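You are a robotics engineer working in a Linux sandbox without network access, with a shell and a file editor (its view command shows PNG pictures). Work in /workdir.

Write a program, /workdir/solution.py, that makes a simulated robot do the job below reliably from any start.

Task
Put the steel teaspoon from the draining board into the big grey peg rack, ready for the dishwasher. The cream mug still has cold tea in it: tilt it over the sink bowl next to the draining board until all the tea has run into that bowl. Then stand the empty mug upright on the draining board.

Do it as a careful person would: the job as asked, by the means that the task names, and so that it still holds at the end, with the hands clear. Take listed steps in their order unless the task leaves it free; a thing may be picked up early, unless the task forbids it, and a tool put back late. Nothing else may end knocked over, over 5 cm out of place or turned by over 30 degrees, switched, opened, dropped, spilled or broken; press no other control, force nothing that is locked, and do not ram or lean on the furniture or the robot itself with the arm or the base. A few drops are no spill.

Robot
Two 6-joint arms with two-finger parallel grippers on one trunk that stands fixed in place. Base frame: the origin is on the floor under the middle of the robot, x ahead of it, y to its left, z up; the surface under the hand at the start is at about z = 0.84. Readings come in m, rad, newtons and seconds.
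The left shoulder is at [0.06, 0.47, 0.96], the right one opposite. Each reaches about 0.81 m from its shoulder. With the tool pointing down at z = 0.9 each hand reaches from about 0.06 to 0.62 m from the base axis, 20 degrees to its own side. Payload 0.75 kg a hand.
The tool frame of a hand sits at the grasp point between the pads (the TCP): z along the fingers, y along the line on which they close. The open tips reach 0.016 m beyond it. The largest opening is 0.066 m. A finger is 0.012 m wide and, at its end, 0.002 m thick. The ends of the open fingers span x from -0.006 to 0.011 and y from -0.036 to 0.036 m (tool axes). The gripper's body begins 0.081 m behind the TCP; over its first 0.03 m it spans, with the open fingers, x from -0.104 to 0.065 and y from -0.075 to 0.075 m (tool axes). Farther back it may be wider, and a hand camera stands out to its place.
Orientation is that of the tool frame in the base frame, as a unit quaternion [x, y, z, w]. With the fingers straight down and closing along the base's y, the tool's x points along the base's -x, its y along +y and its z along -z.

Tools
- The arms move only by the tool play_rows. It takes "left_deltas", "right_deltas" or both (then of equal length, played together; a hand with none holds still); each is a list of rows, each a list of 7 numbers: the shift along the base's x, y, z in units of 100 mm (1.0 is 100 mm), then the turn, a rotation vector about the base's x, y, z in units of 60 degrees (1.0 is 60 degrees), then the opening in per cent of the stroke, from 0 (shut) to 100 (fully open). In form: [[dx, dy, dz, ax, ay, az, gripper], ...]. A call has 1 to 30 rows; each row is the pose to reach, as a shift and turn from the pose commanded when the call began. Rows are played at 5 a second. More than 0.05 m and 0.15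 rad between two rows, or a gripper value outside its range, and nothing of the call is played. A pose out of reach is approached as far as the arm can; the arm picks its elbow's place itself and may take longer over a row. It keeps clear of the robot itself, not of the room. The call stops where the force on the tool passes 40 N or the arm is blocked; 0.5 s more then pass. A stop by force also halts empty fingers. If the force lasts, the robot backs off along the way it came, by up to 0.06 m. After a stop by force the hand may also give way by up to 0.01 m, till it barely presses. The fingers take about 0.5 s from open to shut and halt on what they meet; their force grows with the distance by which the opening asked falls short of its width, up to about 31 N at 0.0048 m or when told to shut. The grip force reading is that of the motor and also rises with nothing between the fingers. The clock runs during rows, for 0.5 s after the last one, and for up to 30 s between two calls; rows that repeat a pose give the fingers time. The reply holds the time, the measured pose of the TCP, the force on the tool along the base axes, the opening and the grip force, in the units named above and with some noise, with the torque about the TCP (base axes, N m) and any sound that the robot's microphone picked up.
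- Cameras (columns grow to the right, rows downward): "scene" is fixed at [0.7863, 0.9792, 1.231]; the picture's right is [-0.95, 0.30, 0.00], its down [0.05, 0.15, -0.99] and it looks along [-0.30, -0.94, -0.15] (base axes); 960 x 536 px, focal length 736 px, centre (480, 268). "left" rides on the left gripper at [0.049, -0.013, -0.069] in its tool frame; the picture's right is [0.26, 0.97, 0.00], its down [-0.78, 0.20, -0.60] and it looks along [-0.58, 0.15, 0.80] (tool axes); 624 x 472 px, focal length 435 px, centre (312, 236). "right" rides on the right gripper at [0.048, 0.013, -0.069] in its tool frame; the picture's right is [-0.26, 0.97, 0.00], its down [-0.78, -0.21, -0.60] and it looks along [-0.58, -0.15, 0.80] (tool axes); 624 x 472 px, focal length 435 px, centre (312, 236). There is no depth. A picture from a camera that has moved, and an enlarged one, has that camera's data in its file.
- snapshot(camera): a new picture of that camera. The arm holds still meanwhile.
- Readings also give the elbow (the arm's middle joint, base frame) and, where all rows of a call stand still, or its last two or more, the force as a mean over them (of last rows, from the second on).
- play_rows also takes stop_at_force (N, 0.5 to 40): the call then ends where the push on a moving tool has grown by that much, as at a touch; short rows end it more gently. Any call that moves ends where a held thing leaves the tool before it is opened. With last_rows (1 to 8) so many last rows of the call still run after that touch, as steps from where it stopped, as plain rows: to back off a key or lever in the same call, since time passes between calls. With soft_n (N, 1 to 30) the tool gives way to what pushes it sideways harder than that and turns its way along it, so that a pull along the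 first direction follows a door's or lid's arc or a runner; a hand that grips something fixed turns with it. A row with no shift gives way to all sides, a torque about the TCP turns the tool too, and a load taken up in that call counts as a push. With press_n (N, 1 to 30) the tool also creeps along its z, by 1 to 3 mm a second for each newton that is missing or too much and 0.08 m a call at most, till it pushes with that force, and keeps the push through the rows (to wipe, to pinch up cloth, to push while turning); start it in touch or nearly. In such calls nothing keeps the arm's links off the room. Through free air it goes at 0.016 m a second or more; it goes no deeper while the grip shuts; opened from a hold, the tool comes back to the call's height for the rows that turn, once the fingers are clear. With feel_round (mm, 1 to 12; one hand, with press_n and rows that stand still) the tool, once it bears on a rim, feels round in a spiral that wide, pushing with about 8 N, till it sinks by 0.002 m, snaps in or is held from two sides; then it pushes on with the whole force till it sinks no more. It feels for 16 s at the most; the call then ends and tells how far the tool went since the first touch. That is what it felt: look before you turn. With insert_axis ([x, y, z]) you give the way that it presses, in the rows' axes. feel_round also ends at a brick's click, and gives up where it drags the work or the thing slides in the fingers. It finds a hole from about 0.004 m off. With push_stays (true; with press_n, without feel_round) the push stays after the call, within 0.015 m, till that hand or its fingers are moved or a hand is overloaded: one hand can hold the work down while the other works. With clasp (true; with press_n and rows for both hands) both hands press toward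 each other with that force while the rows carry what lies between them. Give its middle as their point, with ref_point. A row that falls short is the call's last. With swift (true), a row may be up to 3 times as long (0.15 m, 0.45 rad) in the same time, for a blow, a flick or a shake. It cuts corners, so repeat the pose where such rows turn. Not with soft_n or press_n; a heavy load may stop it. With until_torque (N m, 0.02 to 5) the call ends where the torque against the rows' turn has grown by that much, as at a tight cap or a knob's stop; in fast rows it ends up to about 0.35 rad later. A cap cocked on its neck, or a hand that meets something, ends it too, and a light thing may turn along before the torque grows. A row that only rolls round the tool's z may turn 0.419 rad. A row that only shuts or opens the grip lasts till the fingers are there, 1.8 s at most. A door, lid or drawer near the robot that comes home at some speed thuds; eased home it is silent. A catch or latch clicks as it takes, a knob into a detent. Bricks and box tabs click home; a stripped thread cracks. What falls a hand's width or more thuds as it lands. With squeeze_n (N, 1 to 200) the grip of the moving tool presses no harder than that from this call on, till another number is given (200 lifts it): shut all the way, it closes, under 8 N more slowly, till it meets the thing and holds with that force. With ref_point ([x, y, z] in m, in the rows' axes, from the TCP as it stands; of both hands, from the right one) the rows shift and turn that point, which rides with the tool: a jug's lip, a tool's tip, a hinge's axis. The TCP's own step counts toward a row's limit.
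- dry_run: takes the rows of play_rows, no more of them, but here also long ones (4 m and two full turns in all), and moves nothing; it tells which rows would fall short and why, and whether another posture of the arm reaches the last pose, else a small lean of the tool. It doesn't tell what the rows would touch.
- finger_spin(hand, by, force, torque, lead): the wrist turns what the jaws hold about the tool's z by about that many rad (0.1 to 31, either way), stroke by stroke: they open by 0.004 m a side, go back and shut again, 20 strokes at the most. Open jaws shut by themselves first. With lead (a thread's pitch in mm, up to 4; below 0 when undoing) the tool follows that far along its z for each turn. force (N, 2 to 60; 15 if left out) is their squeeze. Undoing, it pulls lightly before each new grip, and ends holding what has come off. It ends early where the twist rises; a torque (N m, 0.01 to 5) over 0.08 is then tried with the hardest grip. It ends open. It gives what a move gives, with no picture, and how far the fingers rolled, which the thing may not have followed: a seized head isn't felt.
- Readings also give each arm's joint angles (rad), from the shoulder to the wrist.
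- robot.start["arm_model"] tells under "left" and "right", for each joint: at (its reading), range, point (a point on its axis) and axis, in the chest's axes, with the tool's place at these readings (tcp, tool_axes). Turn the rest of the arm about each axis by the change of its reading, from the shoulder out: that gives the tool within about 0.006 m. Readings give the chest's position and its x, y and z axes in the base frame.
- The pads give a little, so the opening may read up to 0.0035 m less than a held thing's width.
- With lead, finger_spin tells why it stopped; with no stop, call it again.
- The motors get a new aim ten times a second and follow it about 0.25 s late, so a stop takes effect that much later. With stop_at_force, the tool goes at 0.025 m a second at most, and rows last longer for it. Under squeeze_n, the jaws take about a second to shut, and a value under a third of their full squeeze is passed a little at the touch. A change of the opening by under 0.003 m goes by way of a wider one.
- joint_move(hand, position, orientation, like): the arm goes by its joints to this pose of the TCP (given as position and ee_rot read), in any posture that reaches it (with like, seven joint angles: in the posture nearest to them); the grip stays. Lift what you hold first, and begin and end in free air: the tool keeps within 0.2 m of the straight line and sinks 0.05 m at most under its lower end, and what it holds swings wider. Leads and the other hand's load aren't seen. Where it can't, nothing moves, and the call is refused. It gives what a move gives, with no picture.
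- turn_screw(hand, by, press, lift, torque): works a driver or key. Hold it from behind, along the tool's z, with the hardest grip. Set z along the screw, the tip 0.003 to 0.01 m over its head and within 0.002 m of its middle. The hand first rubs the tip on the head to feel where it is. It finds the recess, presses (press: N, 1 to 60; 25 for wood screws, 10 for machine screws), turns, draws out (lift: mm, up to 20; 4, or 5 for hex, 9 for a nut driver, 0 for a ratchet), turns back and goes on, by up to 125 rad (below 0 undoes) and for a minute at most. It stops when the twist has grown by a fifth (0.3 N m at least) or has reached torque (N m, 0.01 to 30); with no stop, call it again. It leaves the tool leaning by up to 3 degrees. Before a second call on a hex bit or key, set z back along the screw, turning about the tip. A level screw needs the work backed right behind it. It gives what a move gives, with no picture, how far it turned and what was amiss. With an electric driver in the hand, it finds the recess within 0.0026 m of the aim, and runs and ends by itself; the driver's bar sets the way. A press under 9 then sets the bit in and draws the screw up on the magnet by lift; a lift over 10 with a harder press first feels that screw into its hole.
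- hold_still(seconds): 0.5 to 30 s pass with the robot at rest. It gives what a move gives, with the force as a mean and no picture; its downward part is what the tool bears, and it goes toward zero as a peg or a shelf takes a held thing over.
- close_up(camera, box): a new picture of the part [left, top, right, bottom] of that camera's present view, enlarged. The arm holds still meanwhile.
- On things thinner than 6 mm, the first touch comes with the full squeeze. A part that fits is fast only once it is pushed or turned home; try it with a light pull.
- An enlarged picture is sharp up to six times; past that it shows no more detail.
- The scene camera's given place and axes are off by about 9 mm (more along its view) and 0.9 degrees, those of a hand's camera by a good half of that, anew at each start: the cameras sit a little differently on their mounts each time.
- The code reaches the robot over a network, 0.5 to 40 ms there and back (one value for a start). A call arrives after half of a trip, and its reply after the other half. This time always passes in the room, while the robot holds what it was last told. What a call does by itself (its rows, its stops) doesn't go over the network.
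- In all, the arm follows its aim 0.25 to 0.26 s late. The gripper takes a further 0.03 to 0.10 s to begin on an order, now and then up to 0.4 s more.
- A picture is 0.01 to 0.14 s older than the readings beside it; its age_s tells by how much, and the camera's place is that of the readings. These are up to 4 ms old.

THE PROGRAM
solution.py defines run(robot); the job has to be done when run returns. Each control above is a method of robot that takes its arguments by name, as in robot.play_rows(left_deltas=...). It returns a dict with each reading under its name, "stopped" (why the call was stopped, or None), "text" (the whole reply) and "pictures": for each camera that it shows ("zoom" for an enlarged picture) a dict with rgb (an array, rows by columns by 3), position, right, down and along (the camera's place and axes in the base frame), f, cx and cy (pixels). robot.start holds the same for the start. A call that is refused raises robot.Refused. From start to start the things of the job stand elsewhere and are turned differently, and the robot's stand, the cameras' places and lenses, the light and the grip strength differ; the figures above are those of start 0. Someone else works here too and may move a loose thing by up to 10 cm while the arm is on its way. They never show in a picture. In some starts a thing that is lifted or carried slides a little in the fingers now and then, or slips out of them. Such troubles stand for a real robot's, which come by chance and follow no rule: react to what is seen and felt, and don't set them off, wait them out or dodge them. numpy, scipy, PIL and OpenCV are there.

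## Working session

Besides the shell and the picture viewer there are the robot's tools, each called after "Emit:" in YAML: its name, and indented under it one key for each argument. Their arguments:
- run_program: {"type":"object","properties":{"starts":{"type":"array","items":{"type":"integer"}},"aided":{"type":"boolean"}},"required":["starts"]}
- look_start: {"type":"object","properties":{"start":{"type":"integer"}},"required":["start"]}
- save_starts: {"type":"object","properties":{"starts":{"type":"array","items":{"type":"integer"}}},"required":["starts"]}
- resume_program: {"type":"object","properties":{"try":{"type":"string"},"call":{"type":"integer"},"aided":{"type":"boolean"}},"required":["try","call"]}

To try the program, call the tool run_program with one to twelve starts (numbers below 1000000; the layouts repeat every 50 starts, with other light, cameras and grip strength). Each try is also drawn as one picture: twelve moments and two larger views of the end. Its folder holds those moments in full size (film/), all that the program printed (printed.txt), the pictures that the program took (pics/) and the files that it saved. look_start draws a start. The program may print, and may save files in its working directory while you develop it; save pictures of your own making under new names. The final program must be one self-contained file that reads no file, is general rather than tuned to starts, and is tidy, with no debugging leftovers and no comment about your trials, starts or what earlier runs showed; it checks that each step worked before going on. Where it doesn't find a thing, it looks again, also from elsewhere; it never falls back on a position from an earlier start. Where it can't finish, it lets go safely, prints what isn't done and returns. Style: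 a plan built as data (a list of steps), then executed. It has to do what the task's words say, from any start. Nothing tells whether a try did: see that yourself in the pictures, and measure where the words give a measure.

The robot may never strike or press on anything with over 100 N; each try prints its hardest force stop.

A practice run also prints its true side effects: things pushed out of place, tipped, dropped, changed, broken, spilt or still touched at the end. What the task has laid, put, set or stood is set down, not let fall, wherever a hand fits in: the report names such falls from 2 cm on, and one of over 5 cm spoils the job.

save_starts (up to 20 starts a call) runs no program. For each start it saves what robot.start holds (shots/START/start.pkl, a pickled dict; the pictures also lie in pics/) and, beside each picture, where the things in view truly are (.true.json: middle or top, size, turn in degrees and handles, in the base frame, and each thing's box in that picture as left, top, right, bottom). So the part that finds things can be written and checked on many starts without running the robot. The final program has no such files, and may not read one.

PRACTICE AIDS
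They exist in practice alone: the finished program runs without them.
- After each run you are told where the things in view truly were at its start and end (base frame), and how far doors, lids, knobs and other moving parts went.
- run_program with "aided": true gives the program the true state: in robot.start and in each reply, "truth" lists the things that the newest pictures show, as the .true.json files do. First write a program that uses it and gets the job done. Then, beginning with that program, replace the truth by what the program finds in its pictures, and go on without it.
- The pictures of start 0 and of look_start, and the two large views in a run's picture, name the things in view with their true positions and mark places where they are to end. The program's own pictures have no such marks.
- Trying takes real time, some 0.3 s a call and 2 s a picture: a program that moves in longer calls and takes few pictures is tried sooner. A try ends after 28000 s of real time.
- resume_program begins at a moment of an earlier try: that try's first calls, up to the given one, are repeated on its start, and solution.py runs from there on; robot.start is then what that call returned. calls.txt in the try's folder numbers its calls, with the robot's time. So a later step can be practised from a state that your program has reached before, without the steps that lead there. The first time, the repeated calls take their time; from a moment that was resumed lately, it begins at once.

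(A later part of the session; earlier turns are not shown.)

View /workdir/runs/027_start30/film.png

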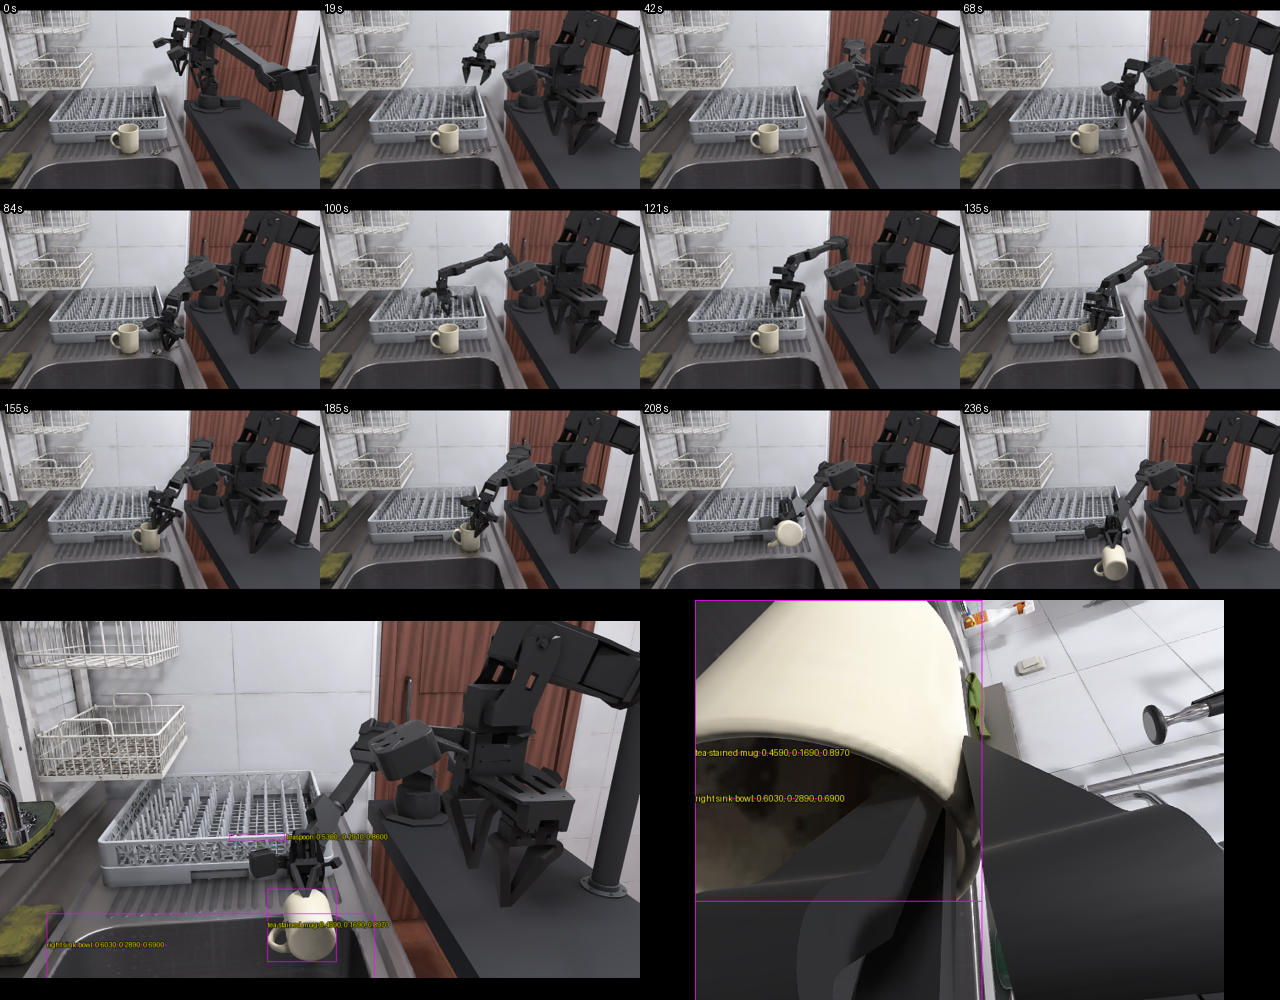

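View /workdir/runs/027_start16/film.png

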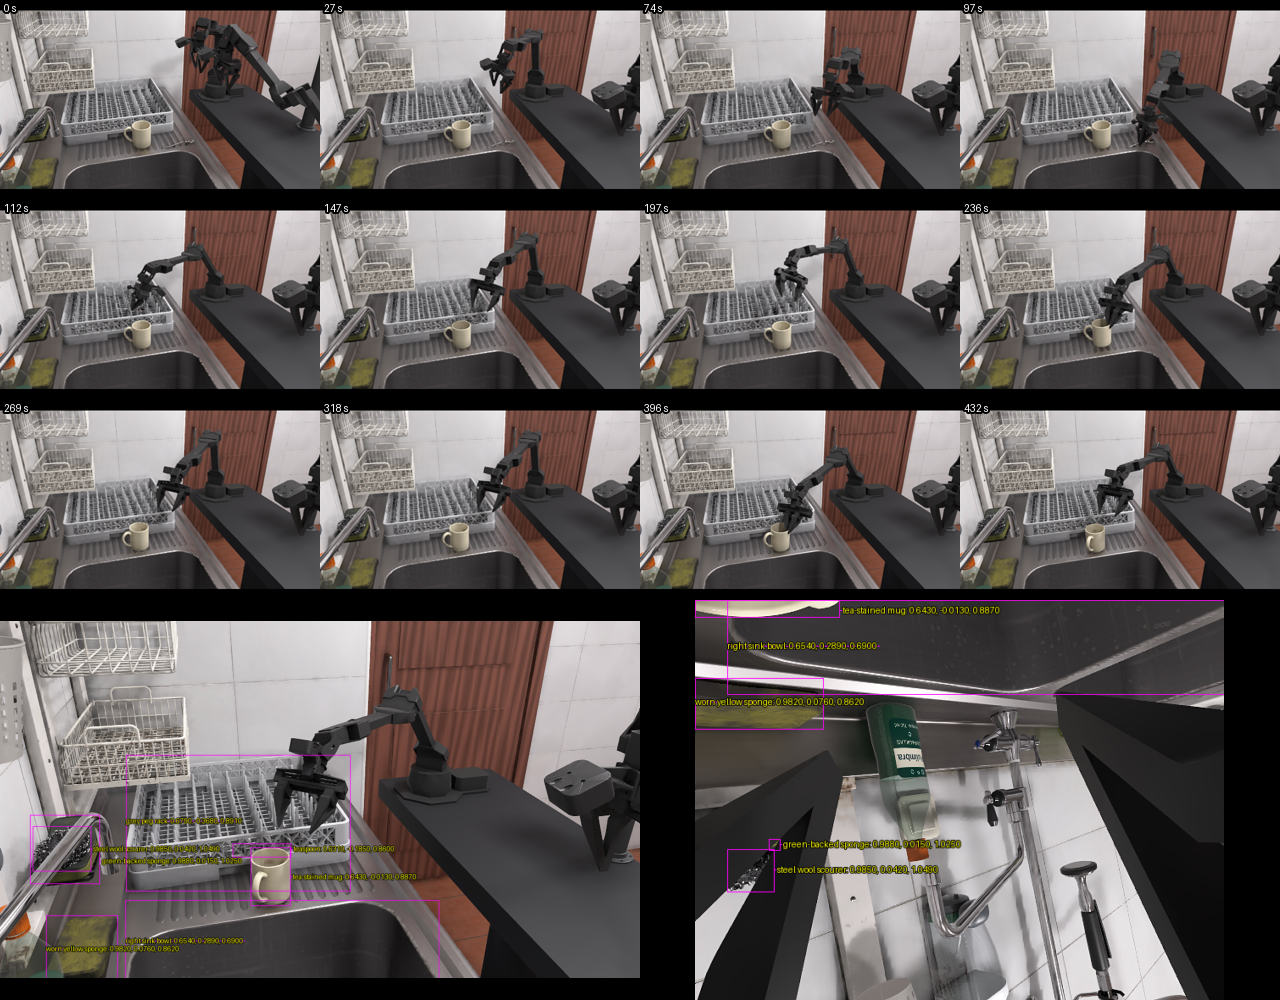

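```bash
cd /workdir; ls; ls src dev runs | head -150; wc -l src/*.py
```

```text
__pycache__
dev
pics
runs
shots
solution.py
src
start0
dev:
base.py
build.sh
cal.pkl
cam.py
common.py
common_exp.py
e1.py
e2.py
e3.py
e4.py
e5.py
e6.py
e6b.py
e7.py
e8.py
e9.py
f_004_start0.png
f_004_start1.png
f_004_start19.png
f_004_start9.png
kin.py
lay.py
load.py
m1.png
m2.png
mont.py
poses.pkl
rackfit.py
t1.py
t10.py
t11.py
t12.py
t13.py
t14.py
t15.py
t16.py
t17.py
t18.py
t19.py
t2.py
t20.py
t21.py
t22.py
t23.py
t24.py
t25.py
t26.py
t27.py
t28.py
t29.py
t3.py
t30.py
t31.py
t32.py
t33.py
t34.py
t35.py
t36.py
t37.py
t38.py
t39.py
t4.py
t5.py
t6.py
t7.py
t8.py
t9.py
x1.py
x2.py
x3.py

runs:
003_start0
004_start0
004_start1
004_start19
004_start9
005_start0
006_start0
007_start0
008_start0
008_start13
008_start3
009_start0
009_start1
009_start13
009_start16
009_start2
009_start3
009_start34
009_start4
009_start5
009_start6
009_start7
009_start9
010_start0
011_start0
011_start1
011_start2
011_start3
012_start0
012_start3
013_start3
013_start4
013_start5
014_start0
015_start0
016_start0
017_start0
017_start2
017_start50
018_start0
018_start2
018_start5
019_start0
019_start2
019_start5
019_start7
020_start13
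021_start13
022_start13
023_start13
024_start13
025_start0
025_start5
026_start0
026_start2
027_start16
027_start24
027_start3
027_start30
027_start35
027_start38
027_start4
027_start9

src:
a_geometry.py
b_pictures.py
c_rack.py
d_shapes.py
f_finding.py
h_hand.py
k_planning.py
m_survey.py
s_steps.py
  156 src/a_geometry.py
  134 src/b_pictures.py
  118 src/c_rack.py
   80 src/d_shapes.py
  173 src/f_finding.py
  229 src/h_hand.py
  219 src/k_planning.py
   94 src/m_survey.py
  231 src/s_steps.py
 1434 total
```

```bash
cd /workdir; cat src/a_geometry.py src/d_shapes.py
```

```text
"""Rack the teaspoon, pour the tea into the sink and stand the mug on the draining board.

The right hand does the job. Its motor readings are a few degrees off, so it first calibrates
itself on the lattice of the peg rack. Everything else is then measured by fitting shapes to
the hand camera's pictures. Poses are 4 x 4 matrices in the calibrated base frame (m, rad).
"""
import collections
import contextlib
import copy
import dataclasses
import functools
import itertools
import operator
from collections import namedtuple

import cv2
import numpy as np
from scipy.fft import fft2, ifft2, next_fast_len
from scipy.ndimage import gaussian_filter, map_coordinates
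from scipy.optimize import least_squares
from scipy.spatial.transform import Rotation

BOARD_Z = 0.84
UP = np.array([0.0, 0.0, 1.0])
rad = np.radians
first = operator.itemgetter(0)


class Trouble(Exception):
    """A step did not work out."""


class Slipped(Trouble):
    """The held thing left the fingers."""


# ---------------------------------------------------------------- geometry

def pose(position=(0, 0, 0), rotation=np.eye(3)):
    T = np.eye(4)
    T[:3, :3], T[:3, 3] = rotation, position
    return T


def shift(x=0.0, y=0.0, z=0.0):
    return pose((x, y, z))


def turn(axis, angle):
    """Rotation about the x, y or z axis."""
    i, j = {"x": (1, 2), "y": (2, 0), "z": (0, 1)}[axis]
    T = np.eye(4)
    T[i, i] = T[j, j] = np.cos(angle)
    T[j, i], T[i, j] = np.sin(angle), -np.sin(angle)
    return T


def twist(six):
    """Pose from a rotation vector followed by a shift."""
    return pose(six[3:], Rotation.from_rotvec(six[:3]).as_matrix())


def difference(A, B):
    """Rotation vector and shift that lead from B to A, in base axes."""
    return np.r_[Rotation.from_matrix(A[:3, :3] @ B[:3, :3].T).as_rotvec(), A[:3, 3] - B[:3, 3]]


def nudged(T, six):
    """T turned about its own origin and shifted, both in base axes."""
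    return pose(T[:3, 3] + six[3:], Rotation.from_rotvec(six[:3]).as_matrix() @ T[:3, :3])


def apply(T, points):
    return np.asarray(points, float) @ T[:3, :3].T + T[:3, 3]


inv = np.linalg.inv
DOWN = turn("y", np.pi)


def lifted(T, height):
    return shift(z=height) @ T


def flat(x, y, yaw=0.0, z=0.0):
    return shift(x, y, z) @ turn("z", yaw)


def yaw_of(T):
    return np.arctan2(T[1, 0], T[0, 0])


def tool_pose(position, heading=0.0, lean=0.0, roll=0.0):
    """Fingers down, then leaned toward the heading and rolled about their own axis."""
    return shift(*position) @ turn("z", heading) @ turn("y", -lean) @ DOWN @ turn("z", roll)


def line(A, B, step=0.02, angle=0.08):
    """Poses from A (left out) straight to B."""
    d = difference(B, A)
    n = int(np.ceil(max(np.linalg.norm(d[3:]) / step, np.linalg.norm(d[:3]) / angle, 1)))
    return [nudged(A, d * k / n) for k in range(1, n + 1)]


def unit(v):
    return v / np.maximum(np.linalg.norm(v, axis=-1, keepdims=True), 1e-9)


class Kinematics:
    """Closed-form model of one arm: waist, shoulder, elbow and a three-axis wrist."""

    def __init__(self, start, side):
        model = start["arm_model"][side]
        joints = [k for k, axis in enumerate(model["axis"]) if any(axis)]
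        at, points = np.array(model["at"])[joints], np.array(model["point"])[joints]
        self.limits = np.array(model["range"])[joints]
        self.shoulder = points[1] + start["chest position"]
        upper, fore = points[2] - points[1], points[4] - points[2]
        self.upper, self.fore = np.linalg.norm(upper), np.linalg.norm(fore)
        self.hand = np.linalg.norm(model["tcp"] - points[4])
        slope = [np.arctan2(np.hypot(*v[:2]), v[2]) for v in (upper, fore)]
        self.zero = np.array([0, slope[0] - at[1], slope[1] - slope[0] - at[2], 0, 0, 0])

    def frames(self, q):
        """Poses of the elbow, the wrist and the tool."""
        q = q + self.zero
        elbow = shift(*self.shoulder) @ turn("z", q[0]) @ turn("y", q[1]) @ shift(z=self.upper)
        wrist = elbow @ turn("y", q[2]) @ shift(z=self.fore)
        tool = wrist @ turn("z", q[3]) @ turn("y", q[4]) @ turn("z", q[5]) @ shift(z=self.hand)
        return elbow, wrist, tool

    def forward(self, q):
        return self.frames(q)[2]

    def inverse(self, T):
        """Joint angles; the elbow is straight where T is too far away."""
        w = T[:3, 3] - self.hand * T[:3, 2] - self.shoulder
        bend = np.arccos(np.clip((w @ w - self.upper ** 2 - self.fore ** 2)
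                                 / (2 * self.upper * self.fore), -1, 1))
        waist = np.arctan2(w[1], w[0])
        slope = (np.arctan2(np.hypot(*w[:2]), w[2])
                 - np.arctan2(self.fore * np.sin(bend), self.upper + self.fore * np.cos(bend)))
        M = (turn("z", waist) @ turn("y", slope + bend)).T @ T
        return np.array([waist, slope, bend, np.arctan2(M[1, 2], M[0, 2]),
                         np.arccos(np.clip(M[2, 2], -1, 1)),
                         np.arctan2(M[2, 1], -M[2, 0])]) - self.zero

    def bend(self, q):
        return q[2] + self.zero[2]

    def slack(self, q):
        """How far the nearest joint is from its end or from a singular posture (rad)."""
        return min((q - self.limits[:, 0]).min(), (self.limits[:, 1] - q).min(),
                   self.bend(q) - 0.15, q[4] - 0.2)


# ---------------------------------------------------------------- shapes of the things

# Each thing has a frame on the floor below it. The mug's x points to its handle and the spoon's
# to its bowl. The sink's frame lies where its near edges meet, with the bowl at x, y > 0.
MUG_OUTER, MUG_INNER, MUG_TOP = 0.039, 0.0345, BOARD_Z + 0.095
MUG_HANDLE = np.array([(MUG_OUTER, -0.008, BOARD_Z + 0.018), (0.078, 0.008, BOARD_Z + 0.083)])
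SINK_SIZE, SINK_ROUNDING, SINK_Z = 0.5, 0.077, BOARD_Z - 0.002
BOARD_END = -0.03  # where the draining board ends, in the sink's frame
SPOON_X = np.array([-0.068, -0.066, -0.05, -0.03, -0.01, 0.01, 0.018, 0.025])
SPOON_HALF = np.array([0.002, 0.0043, 0.0043, 0.0038, 0.003, 0.0024, 0.0026, 0.004])
SPOON_Z = BOARD_Z + np.array([0.001, 0.001, 0.003, 0.0055, 0.009, 0.012, 0.012, 0.011])
BOWL_X, BOWL_AXES, BOWL_Z = 0.047, np.array([0.0225, 0.0145]), BOARD_Z + 0.01


def ring(radii, z, count=36):
    """Points round an ellipse, anticlockwise."""
    angles = np.arange(count) * 2 * np.pi / count
    return np.c_[radii * np.c_[np.cos(angles), np.sin(angles)], np.full(count, z)]


def box_points(low, high, step=0.012):
    """Points on the faces of a box."""
    ticks = [np.linspace(a, b, int((b - a) / step) + 2) for a, b in zip(low, high)]
    grid = np.stack(np.meshgrid(*ticks), -1).reshape(-1, 3)
    return grid[(np.isclose(grid, low) | np.isclose(grid, high)).any(1)]


def box_distance(points, low, high):
    beyond = np.maximum(low - points, points - high)
    return np.linalg.norm(np.maximum(beyond, 0), axis=-1) + np.minimum(beyond.max(-1), 0)


RACK_BOX = np.array([(-RACK_HALF, -RACK_HALF, BOARD_Z), (RACK_HALF, RACK_HALF, RIM_TOP)])
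RACK_CORNERS = box_points(*RACK_BOX, 0.04)
PEGS = np.array([np.r_[ring(0.003, RACK_FLOOR, 4), ring(0.003, PEG_TOP, 4)] + PEG_PITCH * np.array([x, y, 0])
                 for x in range(-4, 5) for y in range(-4, 5)])
MUG_POINTS = np.concatenate([ring(MUG_OUTER, BOARD_Z), ring(MUG_OUTER, MUG_TOP),
                             box_points(*MUG_HANDLE, 0.03)])
SPOON_POINTS = np.concatenate([np.c_[SPOON_X, 0 * SPOON_X, SPOON_Z],
                               ring(BOWL_AXES, BOWL_Z, 12) + (BOWL_X, 0, 0),
                               ring(BOWL_AXES / 2, BOARD_Z + 0.002, 6) + (BOWL_X, 0, 0)])
# The gripper behind its fingers: rail, hand camera, second camera, motor.
BODY_POINTS = np.concatenate([box_points(*box) for box in (
    [(-0.025, -0.077, -0.1), (0.03, 0.077, -0.08)], [(0.03, 0, -0.097), (0.066, 0.026, -0.067)],
    [(-0.115, -0.023, -0.137), (-0.04, 0.023, -0.09)], [(-0.035, -0.035, -0.22), (0.035, 0.035, -0.1)])])
FINGER_SLICES = np.array([np.interp(np.arange(-0.016, 0.076, 0.004), -FINGER[:, 0], column)
                          for column in FINGER.T]).T
TIPS = shift(-FINGER_X, 0, -FINGER[0, 0])  # from the point between the fingertips to the tool


@functools.lru_cache(64)
def finger_points(gap):
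    corners = [finger_corners(gap, side, FINGER_SLICES) for side in (-1, 1)]
    return np.concatenate([points * (share, 1, 1) + (FINGER_X * (1 - share), 0, 0)
                           for points in corners for share in (1, 0.6, 0.2)])


def hand_points(gap):
    return np.r_[finger_points(gap), BODY_POINTS]


def distance_to_rack(points, rack):
    return box_distance(apply(inv(rack), points), *RACK_BOX).min()


def distance_in_rack(points):
    """To the pegs and the walls, for points in the rack's frame."""
    wall = np.hypot(np.maximum(RIM_INNER - 0.004 - np.abs(points[:, :2]).max(1), 0),
                    np.maximum(points[:, 2] - RIM_TOP, 0))
    pegs = np.hypot(peg_distance(points[:, :2]), np.maximum(points[:, 2] - PEG_TOP + 0.003, 0))
    return min(wall.min(), pegs.min() - 0.0035)


def distance_to_mug(points, mug):
    local = apply(inv(mug), points)
    wall = box_distance(np.c_[np.hypot(*local[:, :2].T), local[:, 2]], np.array([MUG_INNER, 0]),
                        np.array([MUG_OUTER, MUG_TOP]))
    return min(wall.min(), box_distance(local, *MUG_HANDLE).min())
```

```bash
cd /workdir; cat src/h_hand.py
```

```text
# ---------------------------------------------------------------- the right hand

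STROKE = 0.066
FREE_Z = RIM_TOP + 0.035  # above this, the hand clears the rack and the mug
EMPTY_GAP = 0.0004  # shut fingers that are farther apart than this hold something
PLAY = np.array([0, 0.042, 0.014, 0, 0, 0])  # how far friction holds a rising joint back
STRETCHED = 0.95  # with the elbow bent less than this, the joints' friction can read as a blow


def row(change, opening):
    return [*map(float, np.r_[change[3:] / 0.1, change[:3] / rad(60), 100 * opening / STROKE])]


def reading(reply, side="right"):
    return pose(reply[side + "_position"], Rotation.from_quat(reply[side + "_ee_rot"]).as_matrix())


class Hand:
    """Moves the right hand and takes its pictures, both in the calibrated frame."""

    def __init__(self, robot):
        self.robot, self.arm = robot, Kinematics(robot.start, "right")
        self.offsets, self.stand, self.mount = np.zeros(6), np.eye(4), np.eye(4)  # calibration
        self.trim = np.zeros(6)  # what the soft joints need on top of their goal
        self.opening, self.trail = STROKE, []
        self.note(robot.start)
        self.camera = View(robot.start["pictures"]["right"]).without_fingers(self.read, STROKE)
        self.lens = inv(self.read) @ self.camera.T
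        self.restart()

    def note(self, reply):
        self.reply, self.read = reply, reading(reply)
        self.joints, self.gap = self.arm.inverse(self.read), reply["right_finger_gap"]

    def restart(self):
        """Tell the arm outright to stay where it is, so that rows count from a known pose."""
        self.goal, self.rising = self.joints, np.zeros(6)
        self.aim = self.arm.forward(self.goal + self.trim)
        with contextlib.suppress(self.robot.Refused):
            self.note(self.robot.joint_move(
                hand="right", position=self.aim[:3, 3].tolist(),
                orientation=Rotation.from_matrix(self.aim[:3, :3]).as_quat().tolist(),
                like=list(self.reply["right_joint angles"])))

    def pose_at(self, joints):
        return self.stand @ self.arm.forward(joints + self.offsets)

    def joints_for(self, T):
        return self.arm.inverse(inv(self.stand) @ T) - self.offsets

    def camera_at(self, joints, given):
        return self.pose_at(joints) @ inv(self.arm.forward(joints)) @ given @ self.mount

    @property
    def tool(self):
        """Where the tool is."""
        return self.pose_at(self.joints)

    @property
    def target(self):
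        """Where the tool was last sent."""
        return self.pose_at(self.goal)

    @property
    def holding(self):
        return self.opening == 0 and self.gap > EMPTY_GAP

    def slack(self, T):
        return self.arm.slack(self.joints_for(T))

    def bend(self, T):
        return self.arm.bend(self.joints_for(T))

    def send(self, path):
        """Play joint angles, a row each; gives why that was stopped, or None."""
        if min(map(self.arm.slack, path)) < -0.1:
            raise Trouble("a pose is out of the arm's reach")
        aims = [self.aim]
        for q in path:
            self.rising = np.where(np.abs(q - self.goal) > 1e-4, q < self.goal, self.rising)
            self.goal = q
            aims += line(aims[-1], self.arm.forward(q + self.trim - self.rising * PLAY), 0.048, 0.145)
        for k in range(1, len(aims), 30):
            batch = aims[k:k + 30]
            rows = [row(difference(aim, self.aim), self.opening) for aim in batch]
            self.note(self.robot.play_rows(right_deltas=rows))
            self.aim = batch[-1]
            if why := self.reply["stopped"]:
                self.restart()
                return why
        return None

    def play(self, path, stops=0):
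        """Follow joint angles. Through free air, so many stops of the stretched arm are passed."""
        held = self.holding
        while why := self.send(path):
            reached = np.linalg.norm(np.array(path) - self.joints, axis=1).argmin()
            self.trail += path[:reached]
            if "left the tool" in why:
                raise Slipped(why)
            if not stops or "limit" not in why or self.arm.bend(self.joints) > STRETCHED:
                raise Trouble(why)
            path, stops = path[min(reached + 2, len(path) - 1):], stops - 1
        self.trail += path
        if held and not self.holding:
            raise Slipped("the fingers are empty")

    def follow(self, poses, stops=0):
        self.play([self.joints_for(T) for T in poses], stops)

    def slide(self, T, step=0.015):
        """Go straight to a pose."""
        self.follow(line(self.target, T, step))

    def touch_down(self, T):
        """Lower the tool toward a pose until it bears on something. False if it never does."""
        for step in line(self.target, T, 0.003):
            before = self.tool[2, 3]
            self.follow([step])
            lag = self.tool[2, 3] - step[2, 3]
            if lag > 0.009 or (lag > 0.0045 and before - self.tool[2, 3] < 0.0008):
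                return True
        return False

    def headroom(self, T):
        """How far the whole hand is above the height at which it clears everything."""
        return apply(T, hand_points(self.opening))[:, 2].min() - FREE_Z

    def swing(self, T):
        """Go to a pose by the joints, keeping high on the way."""
        last = self.joints_for(T)
        steps = int(np.abs((last - self.goal) / (0.05, 0.05, 0.07, 0.1, 0.1, 0.13)).max()) + 1
        path = list(np.linspace(self.goal, last, steps + 1))
        ends = self.headroom(self.target), self.headroom(T)
        for k, q in enumerate(path):
            wanted = min(0, ends[0] + 0.012 * k, ends[1] + 0.012 * (steps - k))
            raised = self.joints_for(lifted(self.pose_at(q), wanted - self.headroom(self.pose_at(q))))
            if self.headroom(self.pose_at(q)) < wanted and self.arm.slack(raised) > 0:
                path[k] = raised
        self.play([*path[1:], last, last], stops=2)

    def rise(self):
        """Lift the hand clear, drawing it in where the arm is too short for that."""
        T = self.target
        inward = unit((self.arm.shoulder - T[:3, 3]) * (1, 1, 0))
        for _ in range(30):
            if self.headroom(T) >= 0:
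                break
            T = lifted(T, 0.008)
            while self.bend(T) < 0.3:
                T = shift(*0.002 * inward) @ T
        self.follow(line(self.target, T, 0.008), stops=2)

    def settle(self, T, tolerance=0.002):
        """Work off the joints' lag at a pose, the shoulder always arriving from above."""
        wanted = self.joints_for(T)
        for _ in range(5):
            self.play([wanted - 0.4 * PLAY] * 2 + [wanted] * 3, stops=1)
            if np.linalg.norm(difference(self.tool, T) * (0.1, 0.1, 0.1, 1, 1, 1)) < tolerance:
                break
            self.trim = np.clip(self.trim + 0.8 * (wanted - self.joints), -0.08, 0.08)

    def wait(self, rows):
        self.play([self.goal] * rows)

    def grip(self, opening, rows=4):
        self.opening = opening
        self.wait(rows)

    def look(self):
        view = View(self.robot.snapshot(camera="right")["pictures"]["right"])
        view.T = self.camera_at(self.joints, view.given)
        return view.without_fingers(self.tool, self.gap)

    def facing(self, point, distance, heading=0.0, lean=0.0, roll=0.0):
        """The tool's pose from which the camera sees a point between the open fingers."""
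        T = tool_pose((0, 0, 0), heading, lean, roll)
        ahead = apply(T @ self.lens, distance * unit(np.array([0.05, -0.08, 1])))
        return shift(*(point - ahead)) @ T

    def shown(self, T, points):
        """The share of these points that the camera would see past the open fingers."""
        return self.camera.at(T @ self.lens).shows_points(points).mean()

    def viewpoint(self, points, distance, slope):
        """A handy pose for looking down at points; slope is the gaze's (x, y) per metre of drop."""
        middle, gaze, options = (points.min(0) + points.max(0)) / 2, unit(np.r_[slope, -1.0]), []
        bearing = np.arctan2(*(middle - self.arm.shoulder)[1::-1])
        for heading, lean, roll in itertools.product(range(-90, 91, 30), (-15, 0, 15, 30, 45),
                                                     range(0, 360, 20)):
            T = self.facing(middle, distance, bearing + rad(heading), rad(lean), rad(roll))
            askew = np.arccos(np.clip((T @ self.lens)[:3, 2] @ gaze, -1, 1))
            if askew < 0.8:
                lift = max(-self.headroom(T), 0)
                T = lifted(T, lift)
                if self.slack(T) > 0.06:
                    way = np.abs(self.joints_for(T) - self.goal).sum()
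                    options.append((askew + 0.04 * way + 5 * lift - 2 * self.shown(T, points), T))
        if not options:
            raise Trouble("no place to look from")
        return min(options, key=first)[1]

    def look_at(self, points, distance, slope):
        self.swing(self.viewpoint(points, distance, slope))
        return self.look()

    def calibrate(self, sightings):
        """Fit the joints' offsets, the arm's stand and the camera's mount to sightings of the rack.

        A sighting is (joint angles, camera pose as read, camera pose in the rack's frame).
        Gives the rack's pose and each sighting's misfit, below 1 for a good one.
        """
        likely = np.r_[rad([0.4, 0.4, 4, 4, 4]), rad([0.4] * 3), [0.005] * 3, rad([0.6] * 2), 0.003]
        shoulder = shift(*self.arm.shoulder)

        def misses(x):
            self.offsets, self.mount = np.r_[0, x[:5]], twist(x[5:11])
            self.stand = shoulder @ twist(np.r_[x[11:13], 0, 0, 0, x[13]]) @ inv(shoulder)
            rows = [difference(self.camera_at(joints, given), flat(*x[14:]) @ seen)
                    for joints, given, seen in sightings]
            return np.r_[np.ravel(rows / np.repeat([rad(0.06), 0.0005], 3)), x[:14] / likely]

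        rack = sightings[-1][1] @ inv(sightings[-1][2])
        best = np.r_[np.zeros(14), apply(rack, RACK_FLOOR * UP)[:2], yaw_of(rack)]
        for loss in ("soft_l1", "cauchy"):
            best = least_squares(misses, best, loss=loss, f_scale=3, x_scale=0.01).x
        return flat(*best[14:]), np.sqrt((misses(best)[:-14].reshape(-1, 6) ** 2).mean(1)) / 2
```

```bash
cd /workdir; cat src/k_planning.py
```

```text
# ---------------------------------------------------------------- choosing grasps and paths

SPOON_OPENING, MUG_OPENING = 0.024, 0.024
RIM_CHORD, RIM_DEPTH, RIM_MIDDLE = 0.026, 0.035, 0.036
HOVER = 0.125  # how far above the spoon the fingers clear the rack and the mug
MUG_HOVER, CARRY_HEIGHT = 0.055, 0.022
POUR_START, POUR_END = rad(56), rad(115)  # no tea runs yet; all of it runs out

Pinch = namedtuple("Pinch", "tool frame side lean")
Pour = namedtuple("Pour", "carrier way start end")


def shortfall(value, wanted):
    return max(1 - value / wanted, 0) ** 2


def stretch(bend):
    """The cost of carrying a load with the elbow bent by only so much."""
    return 25 * shortfall(bend, STRETCHED)


def spoon_grasp(hand, scene):
    """The pinch of the spoon's handle that keeps clearest of the rack and the mug."""
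    options = []
    for along, lean, tilt, roll in itertools.product(
            (-0.022, -0.013, -0.004), range(-35, 26, 10), range(-20, 21, 4), (0, np.pi)):
        T = (scene.spoon @ shift(along) @ turn("x", rad(tilt)) @ turn("y", rad(lean)) @ DOWN
             @ turn("z", roll) @ TIPS)
        T = lifted(T, BOARD_Z - apply(T, finger_points(SPOON_OPENING))[:, 2].min())
        if min(hand.slack(T), hand.slack(lifted(T, HOVER))) < 0.06:
            continue
        points = apply(T, hand_points(SPOON_OPENING))
        room = min(distance_to_rack(points, scene.rack), distance_to_mug(points, scene.mug))
        cost = (12 * shortfall(room, 0.015) + (tilt / 8) ** 2 + ((lean + 10) / 25) ** 2
                + ((along + 0.004) / 0.02) ** 2 + 0.1 * (roll > 0))
        options.append((cost, room, T))
    if not options or min(options, key=first)[1] < 0.001:
        raise Trouble("no room to grasp the spoon")
    return min(options, key=first)[2]


def spoon_release(hand, scene, held, opening):
    """Where to let go: the spoon along a lane between the pegs, its bowl on the rack's floor."""
    level = pose(rotation=held[:3, :3].T) @ inv(TIPS)
    tilt = np.arcsin(level[2, 1]) * np.sign(level[1, 1])
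    poses = []
    for pitch, offset in itertools.product(range(10, 41, 3), np.arange(-0.016, 0.017, 0.004)):
        T = turn("y", rad(pitch)) @ turn("x", -tilt) @ level @ TIPS
        T = shift(offset, 0, RACK_FLOOR - apply(T @ held, SPOON_POINTS)[:, 2].min()) @ T
        T = shift(*-apply(T @ inv(TIPS), (0, 0, 0))[:2] + (offset, 0)) @ T
        room = distance_in_rack(apply(shift(0.025, 0.025) @ T, finger_points(opening)))
        poses.append((pitch / 10 + 3 * shortfall(room, 0.004), T))
    local, options = min(poses, key=first)[1], []
    cells = np.arange(-3.5, 4) * PEG_PITCH
    for x, y, yaw in itertools.product(cells[:4], cells[3:], np.arange(4) * np.pi / 2):
        T = flat(x, y, yaw) @ local
        inside = np.abs(apply(T @ held, SPOON_POINTS)[:, :2]).max() < LAST_PEG - 0.01
        T = scene.rack @ T
        if inside and min(hand.slack(T), hand.slack(lifted(T, HOVER))) > 0.3:
            way = np.abs(hand.joints_for(T) - hand.goal)
            options.append((way @ (2, 2, 2, 0.5, 0.5, 0.3), T))
    if not options:
        raise Trouble("no place in the rack is in reach")
    return min(options, key=first)[1]


def rim_pinch(lean):
    """Place of the fingertips: along the rim, from the axis, and their height.

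    A leaning finger spans a chord of the mug, so the more it leans, the less deep it goes.
    """
    width = 2 * FINGER[0, 1]
    depth = min((RIM_CHORD - width * np.cos(lean)) / max(np.tan(lean), 1e-3), RIM_DEPTH)
    return depth * np.tan(lean) / 2, RIM_MIDDLE, MUG_TOP - depth + width / 2 * np.sin(lean)


def mug_pinches(hand, scene, leans):
    """Pinches of the mug's rim, best first; tool and frame are given in the mug's frame."""
    options = []
    for lean, heading, side, roll in itertools.product(leans, range(0, 360, 10), (-1, 1), (0, np.pi)):
        along, radius, height = rim_pinch(rad(lean))
        frame = turn("z", rad(heading))
        tool = frame @ tool_pose((along, side * radius, height), 0, rad(lean), roll) @ TIPS
        T = scene.mug @ tool
        slack = min(hand.slack(T), hand.slack(lifted(T, MUG_HOVER)))
        if slack < 0.04:
            continue
        points = apply(T, hand_points(MUG_OPENING))
        room = min(distance_to_rack(points, scene.rack),
                   box_distance(apply(inv(scene.mug), points), *MUG_HANDLE).min())
        if room > 0.004:
            cost = (6 * shortfall(room, 0.014) + (lean / 25) ** 2 + shortfall(slack, 0.3)
                    + stretch(hand.bend(lifted(T, CARRY_HEIGHT))))
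            options.append((cost, (lean, side, roll), Pinch(tool, frame, side, lean)))
    return sorted(options, key=first)


class Carrier:
    """Paths for the held mug. A state is (x, y, z, heading, tilt) of the lip opposite the fingers."""

    def __init__(self, hand, scene, pinch):
        self.hand, self.scene, self.pinch = hand, scene, pinch
        self.lip = pinch.frame @ shift(0, -pinch.side * MUG_OUTER, MUG_TOP)
        self.grip = inv(self.lip) @ pinch.tool
        self.points = np.r_[hand_points(MUG_OPENING)[::3], apply(inv(pinch.tool), MUG_POINTS)]

    def upright(self, mug):
        """The state of the mug just lifted from a place."""
        lip = mug @ self.lip
        return np.r_[lip[:3, 3] + CARRY_HEIGHT * UP, yaw_of(lip), 0]

    def tool(self, state):
        x, y, z, heading, tilt = state
        return flat(x, y, heading, z) @ turn("x", self.pinch.side * tilt) @ self.grip

    def path(self, a, b, step=(0.012, 0.012, 0.012, 0.08, 0.07)):
        """Tool poses from state to state."""
        return [self.tool(state) for state in np.linspace(a, b, int(np.abs((b - a) / step).max()) + 2)]

    def strain(self, poses, room):
        """The cost of a path; infinite where it is out of reach or leaves less than this room."""
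        joints = np.array([self.hand.joints_for(T) for T in poses])
        slack = min(map(self.hand.arm.slack, joints))
        if slack < 0.03 or np.abs(np.diff(joints, axis=0)).max() > 0.7:
            return np.inf
        points = np.concatenate([apply(T, self.points) for T in poses])
        if min(distance_to_rack(points, self.scene.rack), points[:, 2].min() - BOARD_Z) < room:
            return np.inf
        return stretch(min(map(self.hand.arm.bend, joints))) + shortfall(slack, 0.3)

    def way(self, a, b):
        """The cost and the poses of a low way between states, on which the wrist goes straight."""
        if a[4] > b[4]:
            cost, poses = self.way(b, a)
            return cost, poses[::-1]
        to_wrist = shift(z=-self.hand.arm.hand)
        start, end = ((self.tool(state) @ to_wrist)[:3, 3] for state in (a, b))
        nearest, options = (b[3] - a[3] + np.pi) % (2 * np.pi) - np.pi, []
        for angle, (moving, turning, tilting) in itertools.product(
                (nearest, nearest - np.copysign(2 * np.pi, nearest)), ((1, 1, 2), (1, 2, 2), (2, 1, 1))):
            length = max(np.linalg.norm(end - start) / 0.01, abs(angle) / 0.06, b[4] / 0.05)
            poses = []
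            for u in np.linspace(0, 1, int(length) + 3):
                T = self.tool((0, 0, 0, a[3] + angle * u ** turning, b[4] * u ** tilting))
                T = pose(start + (end - start) * u ** moving, T[:3, :3]) @ inv(to_wrist)
                poses.append(lifted(T, max(BOARD_Z + CARRY_HEIGHT - apply(T, self.points)[:, 2].min(), 0)))
            options.append((self.strain(poses, 0.005) + 0.02 * len(poses) + 0.2 / tilting, poses))
        return min(options, key=first)

    def pours(self):
        """Ways to tip the mug over the sink, best first: the cost, the first and the last state."""
        options = []
        for inside, heading in itertools.product((0.11, 0.09, 0.075, 0.06), rad(np.arange(0, 360, 15))):
            near, far = apply(self.scene.sink, np.outer((inside, max(inside, 0.09) + 0.02), (1, 1, 0)))
            start = np.r_[near[:2], BOARD_Z + 0.085, heading, POUR_START]
            if self.hand.slack(self.tool(start)) < 0.05:
                continue
            for z in BOARD_Z + np.array([0.08, 0.1, 0.125, 0.15]):
                end = np.r_[far[:2], z, heading, POUR_END]
                cost = self.strain(self.path(start, end, (1, 1, 1, 1, 0.2)), 0.02)
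                if cost < np.inf:
                    options.append((cost + 10 * shortfall(inside, 0.12) + 8 * (z - BOARD_Z), start, end))
                    break
        return sorted(options, key=first)

    def to_board(self, start):
        """The cost and the poses of a way to just above a near, free place on the draining board."""
        options, here = [], self.hand.joints_for(self.tool(start))
        for x, inset, yaw in itertools.product((0.085, 0.11, 0.15, 0.2), (0.06, 0.052, 0.045),
                                               rad(np.arange(0, 360, 15))):
            mug = self.scene.sink @ flat(x, BOARD_END - inset, yaw)
            T = mug @ self.pinch.tool
            slack = min(self.hand.slack(T), self.hand.slack(lifted(T, MUG_HOVER)))
            room = slack > 0.06 and distance_to_rack(apply(T, self.points), self.scene.rack)
            if room > 0.004:
                cost = (8 * shortfall(room, 0.025) + shortfall(slack, 0.3) + 10 * x - 20 * inset
                        + stretch(self.hand.bend(lifted(T, CARRY_HEIGHT))))
                options.append((cost + 0.1 * np.abs(self.hand.joints_for(T) - here).sum(), mug))
        best = np.inf, None
        for k, (cost, mug) in enumerate(sorted(options, key=first)[:30]):
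            if k >= 3 and best[0] < np.inf:
                break
            more, poses = self.way(start, self.upright(mug))
            best = min(best, (cost + more, poses), key=first)
        return best


def plan_pour(hand, scene):
    """The best pinch for pouring, with the way to the sink and the pour's first and last state."""
    pours, options = {}, []
    for cost, kind, pinch in mug_pinches(hand, scene, range(0, 26, 5))[:150]:
        if kind not in pours:
            pours[kind] = Carrier(hand, scene, pinch).pours()
        heading = yaw_of(scene.mug @ pinch.frame)
        options += [(cost + more + 0.3 * np.arccos(np.cos(start[3] - heading)), pinch, start, end)
                    for more, start, end in pours[kind][:6]]
    best = (np.inf,)
    for tried, (cost, pinch, start, end) in enumerate(sorted(options, key=first)[:150]):
        if cost >= best[0] or (tried > 40 and best[0] < cost + 1):
            break
        carrier = Carrier(hand, scene, pinch)
        more, way = carrier.way(carrier.upright(scene.mug), start)
        if cost + more < best[0] and carrier.to_board(start)[0] < np.inf:
            best = cost + more, carrier, way, start, end
    if best[0] == np.inf:
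        raise Trouble("no way to hold the mug for pouring")
    return Pour(*best[1:])


def plan_fetch(hand, scene):
    """The best pinch and way for moving the mug to the near end of the draining board."""
    for _, _, pinch in mug_pinches(hand, scene, range(10, 61, 5))[:40]:
        carrier = Carrier(hand, scene, pinch)
        cost, way = carrier.to_board(carrier.upright(scene.mug))
        if cost < np.inf:
            return carrier, way
    raise Trouble("the mug is out of reach")
```

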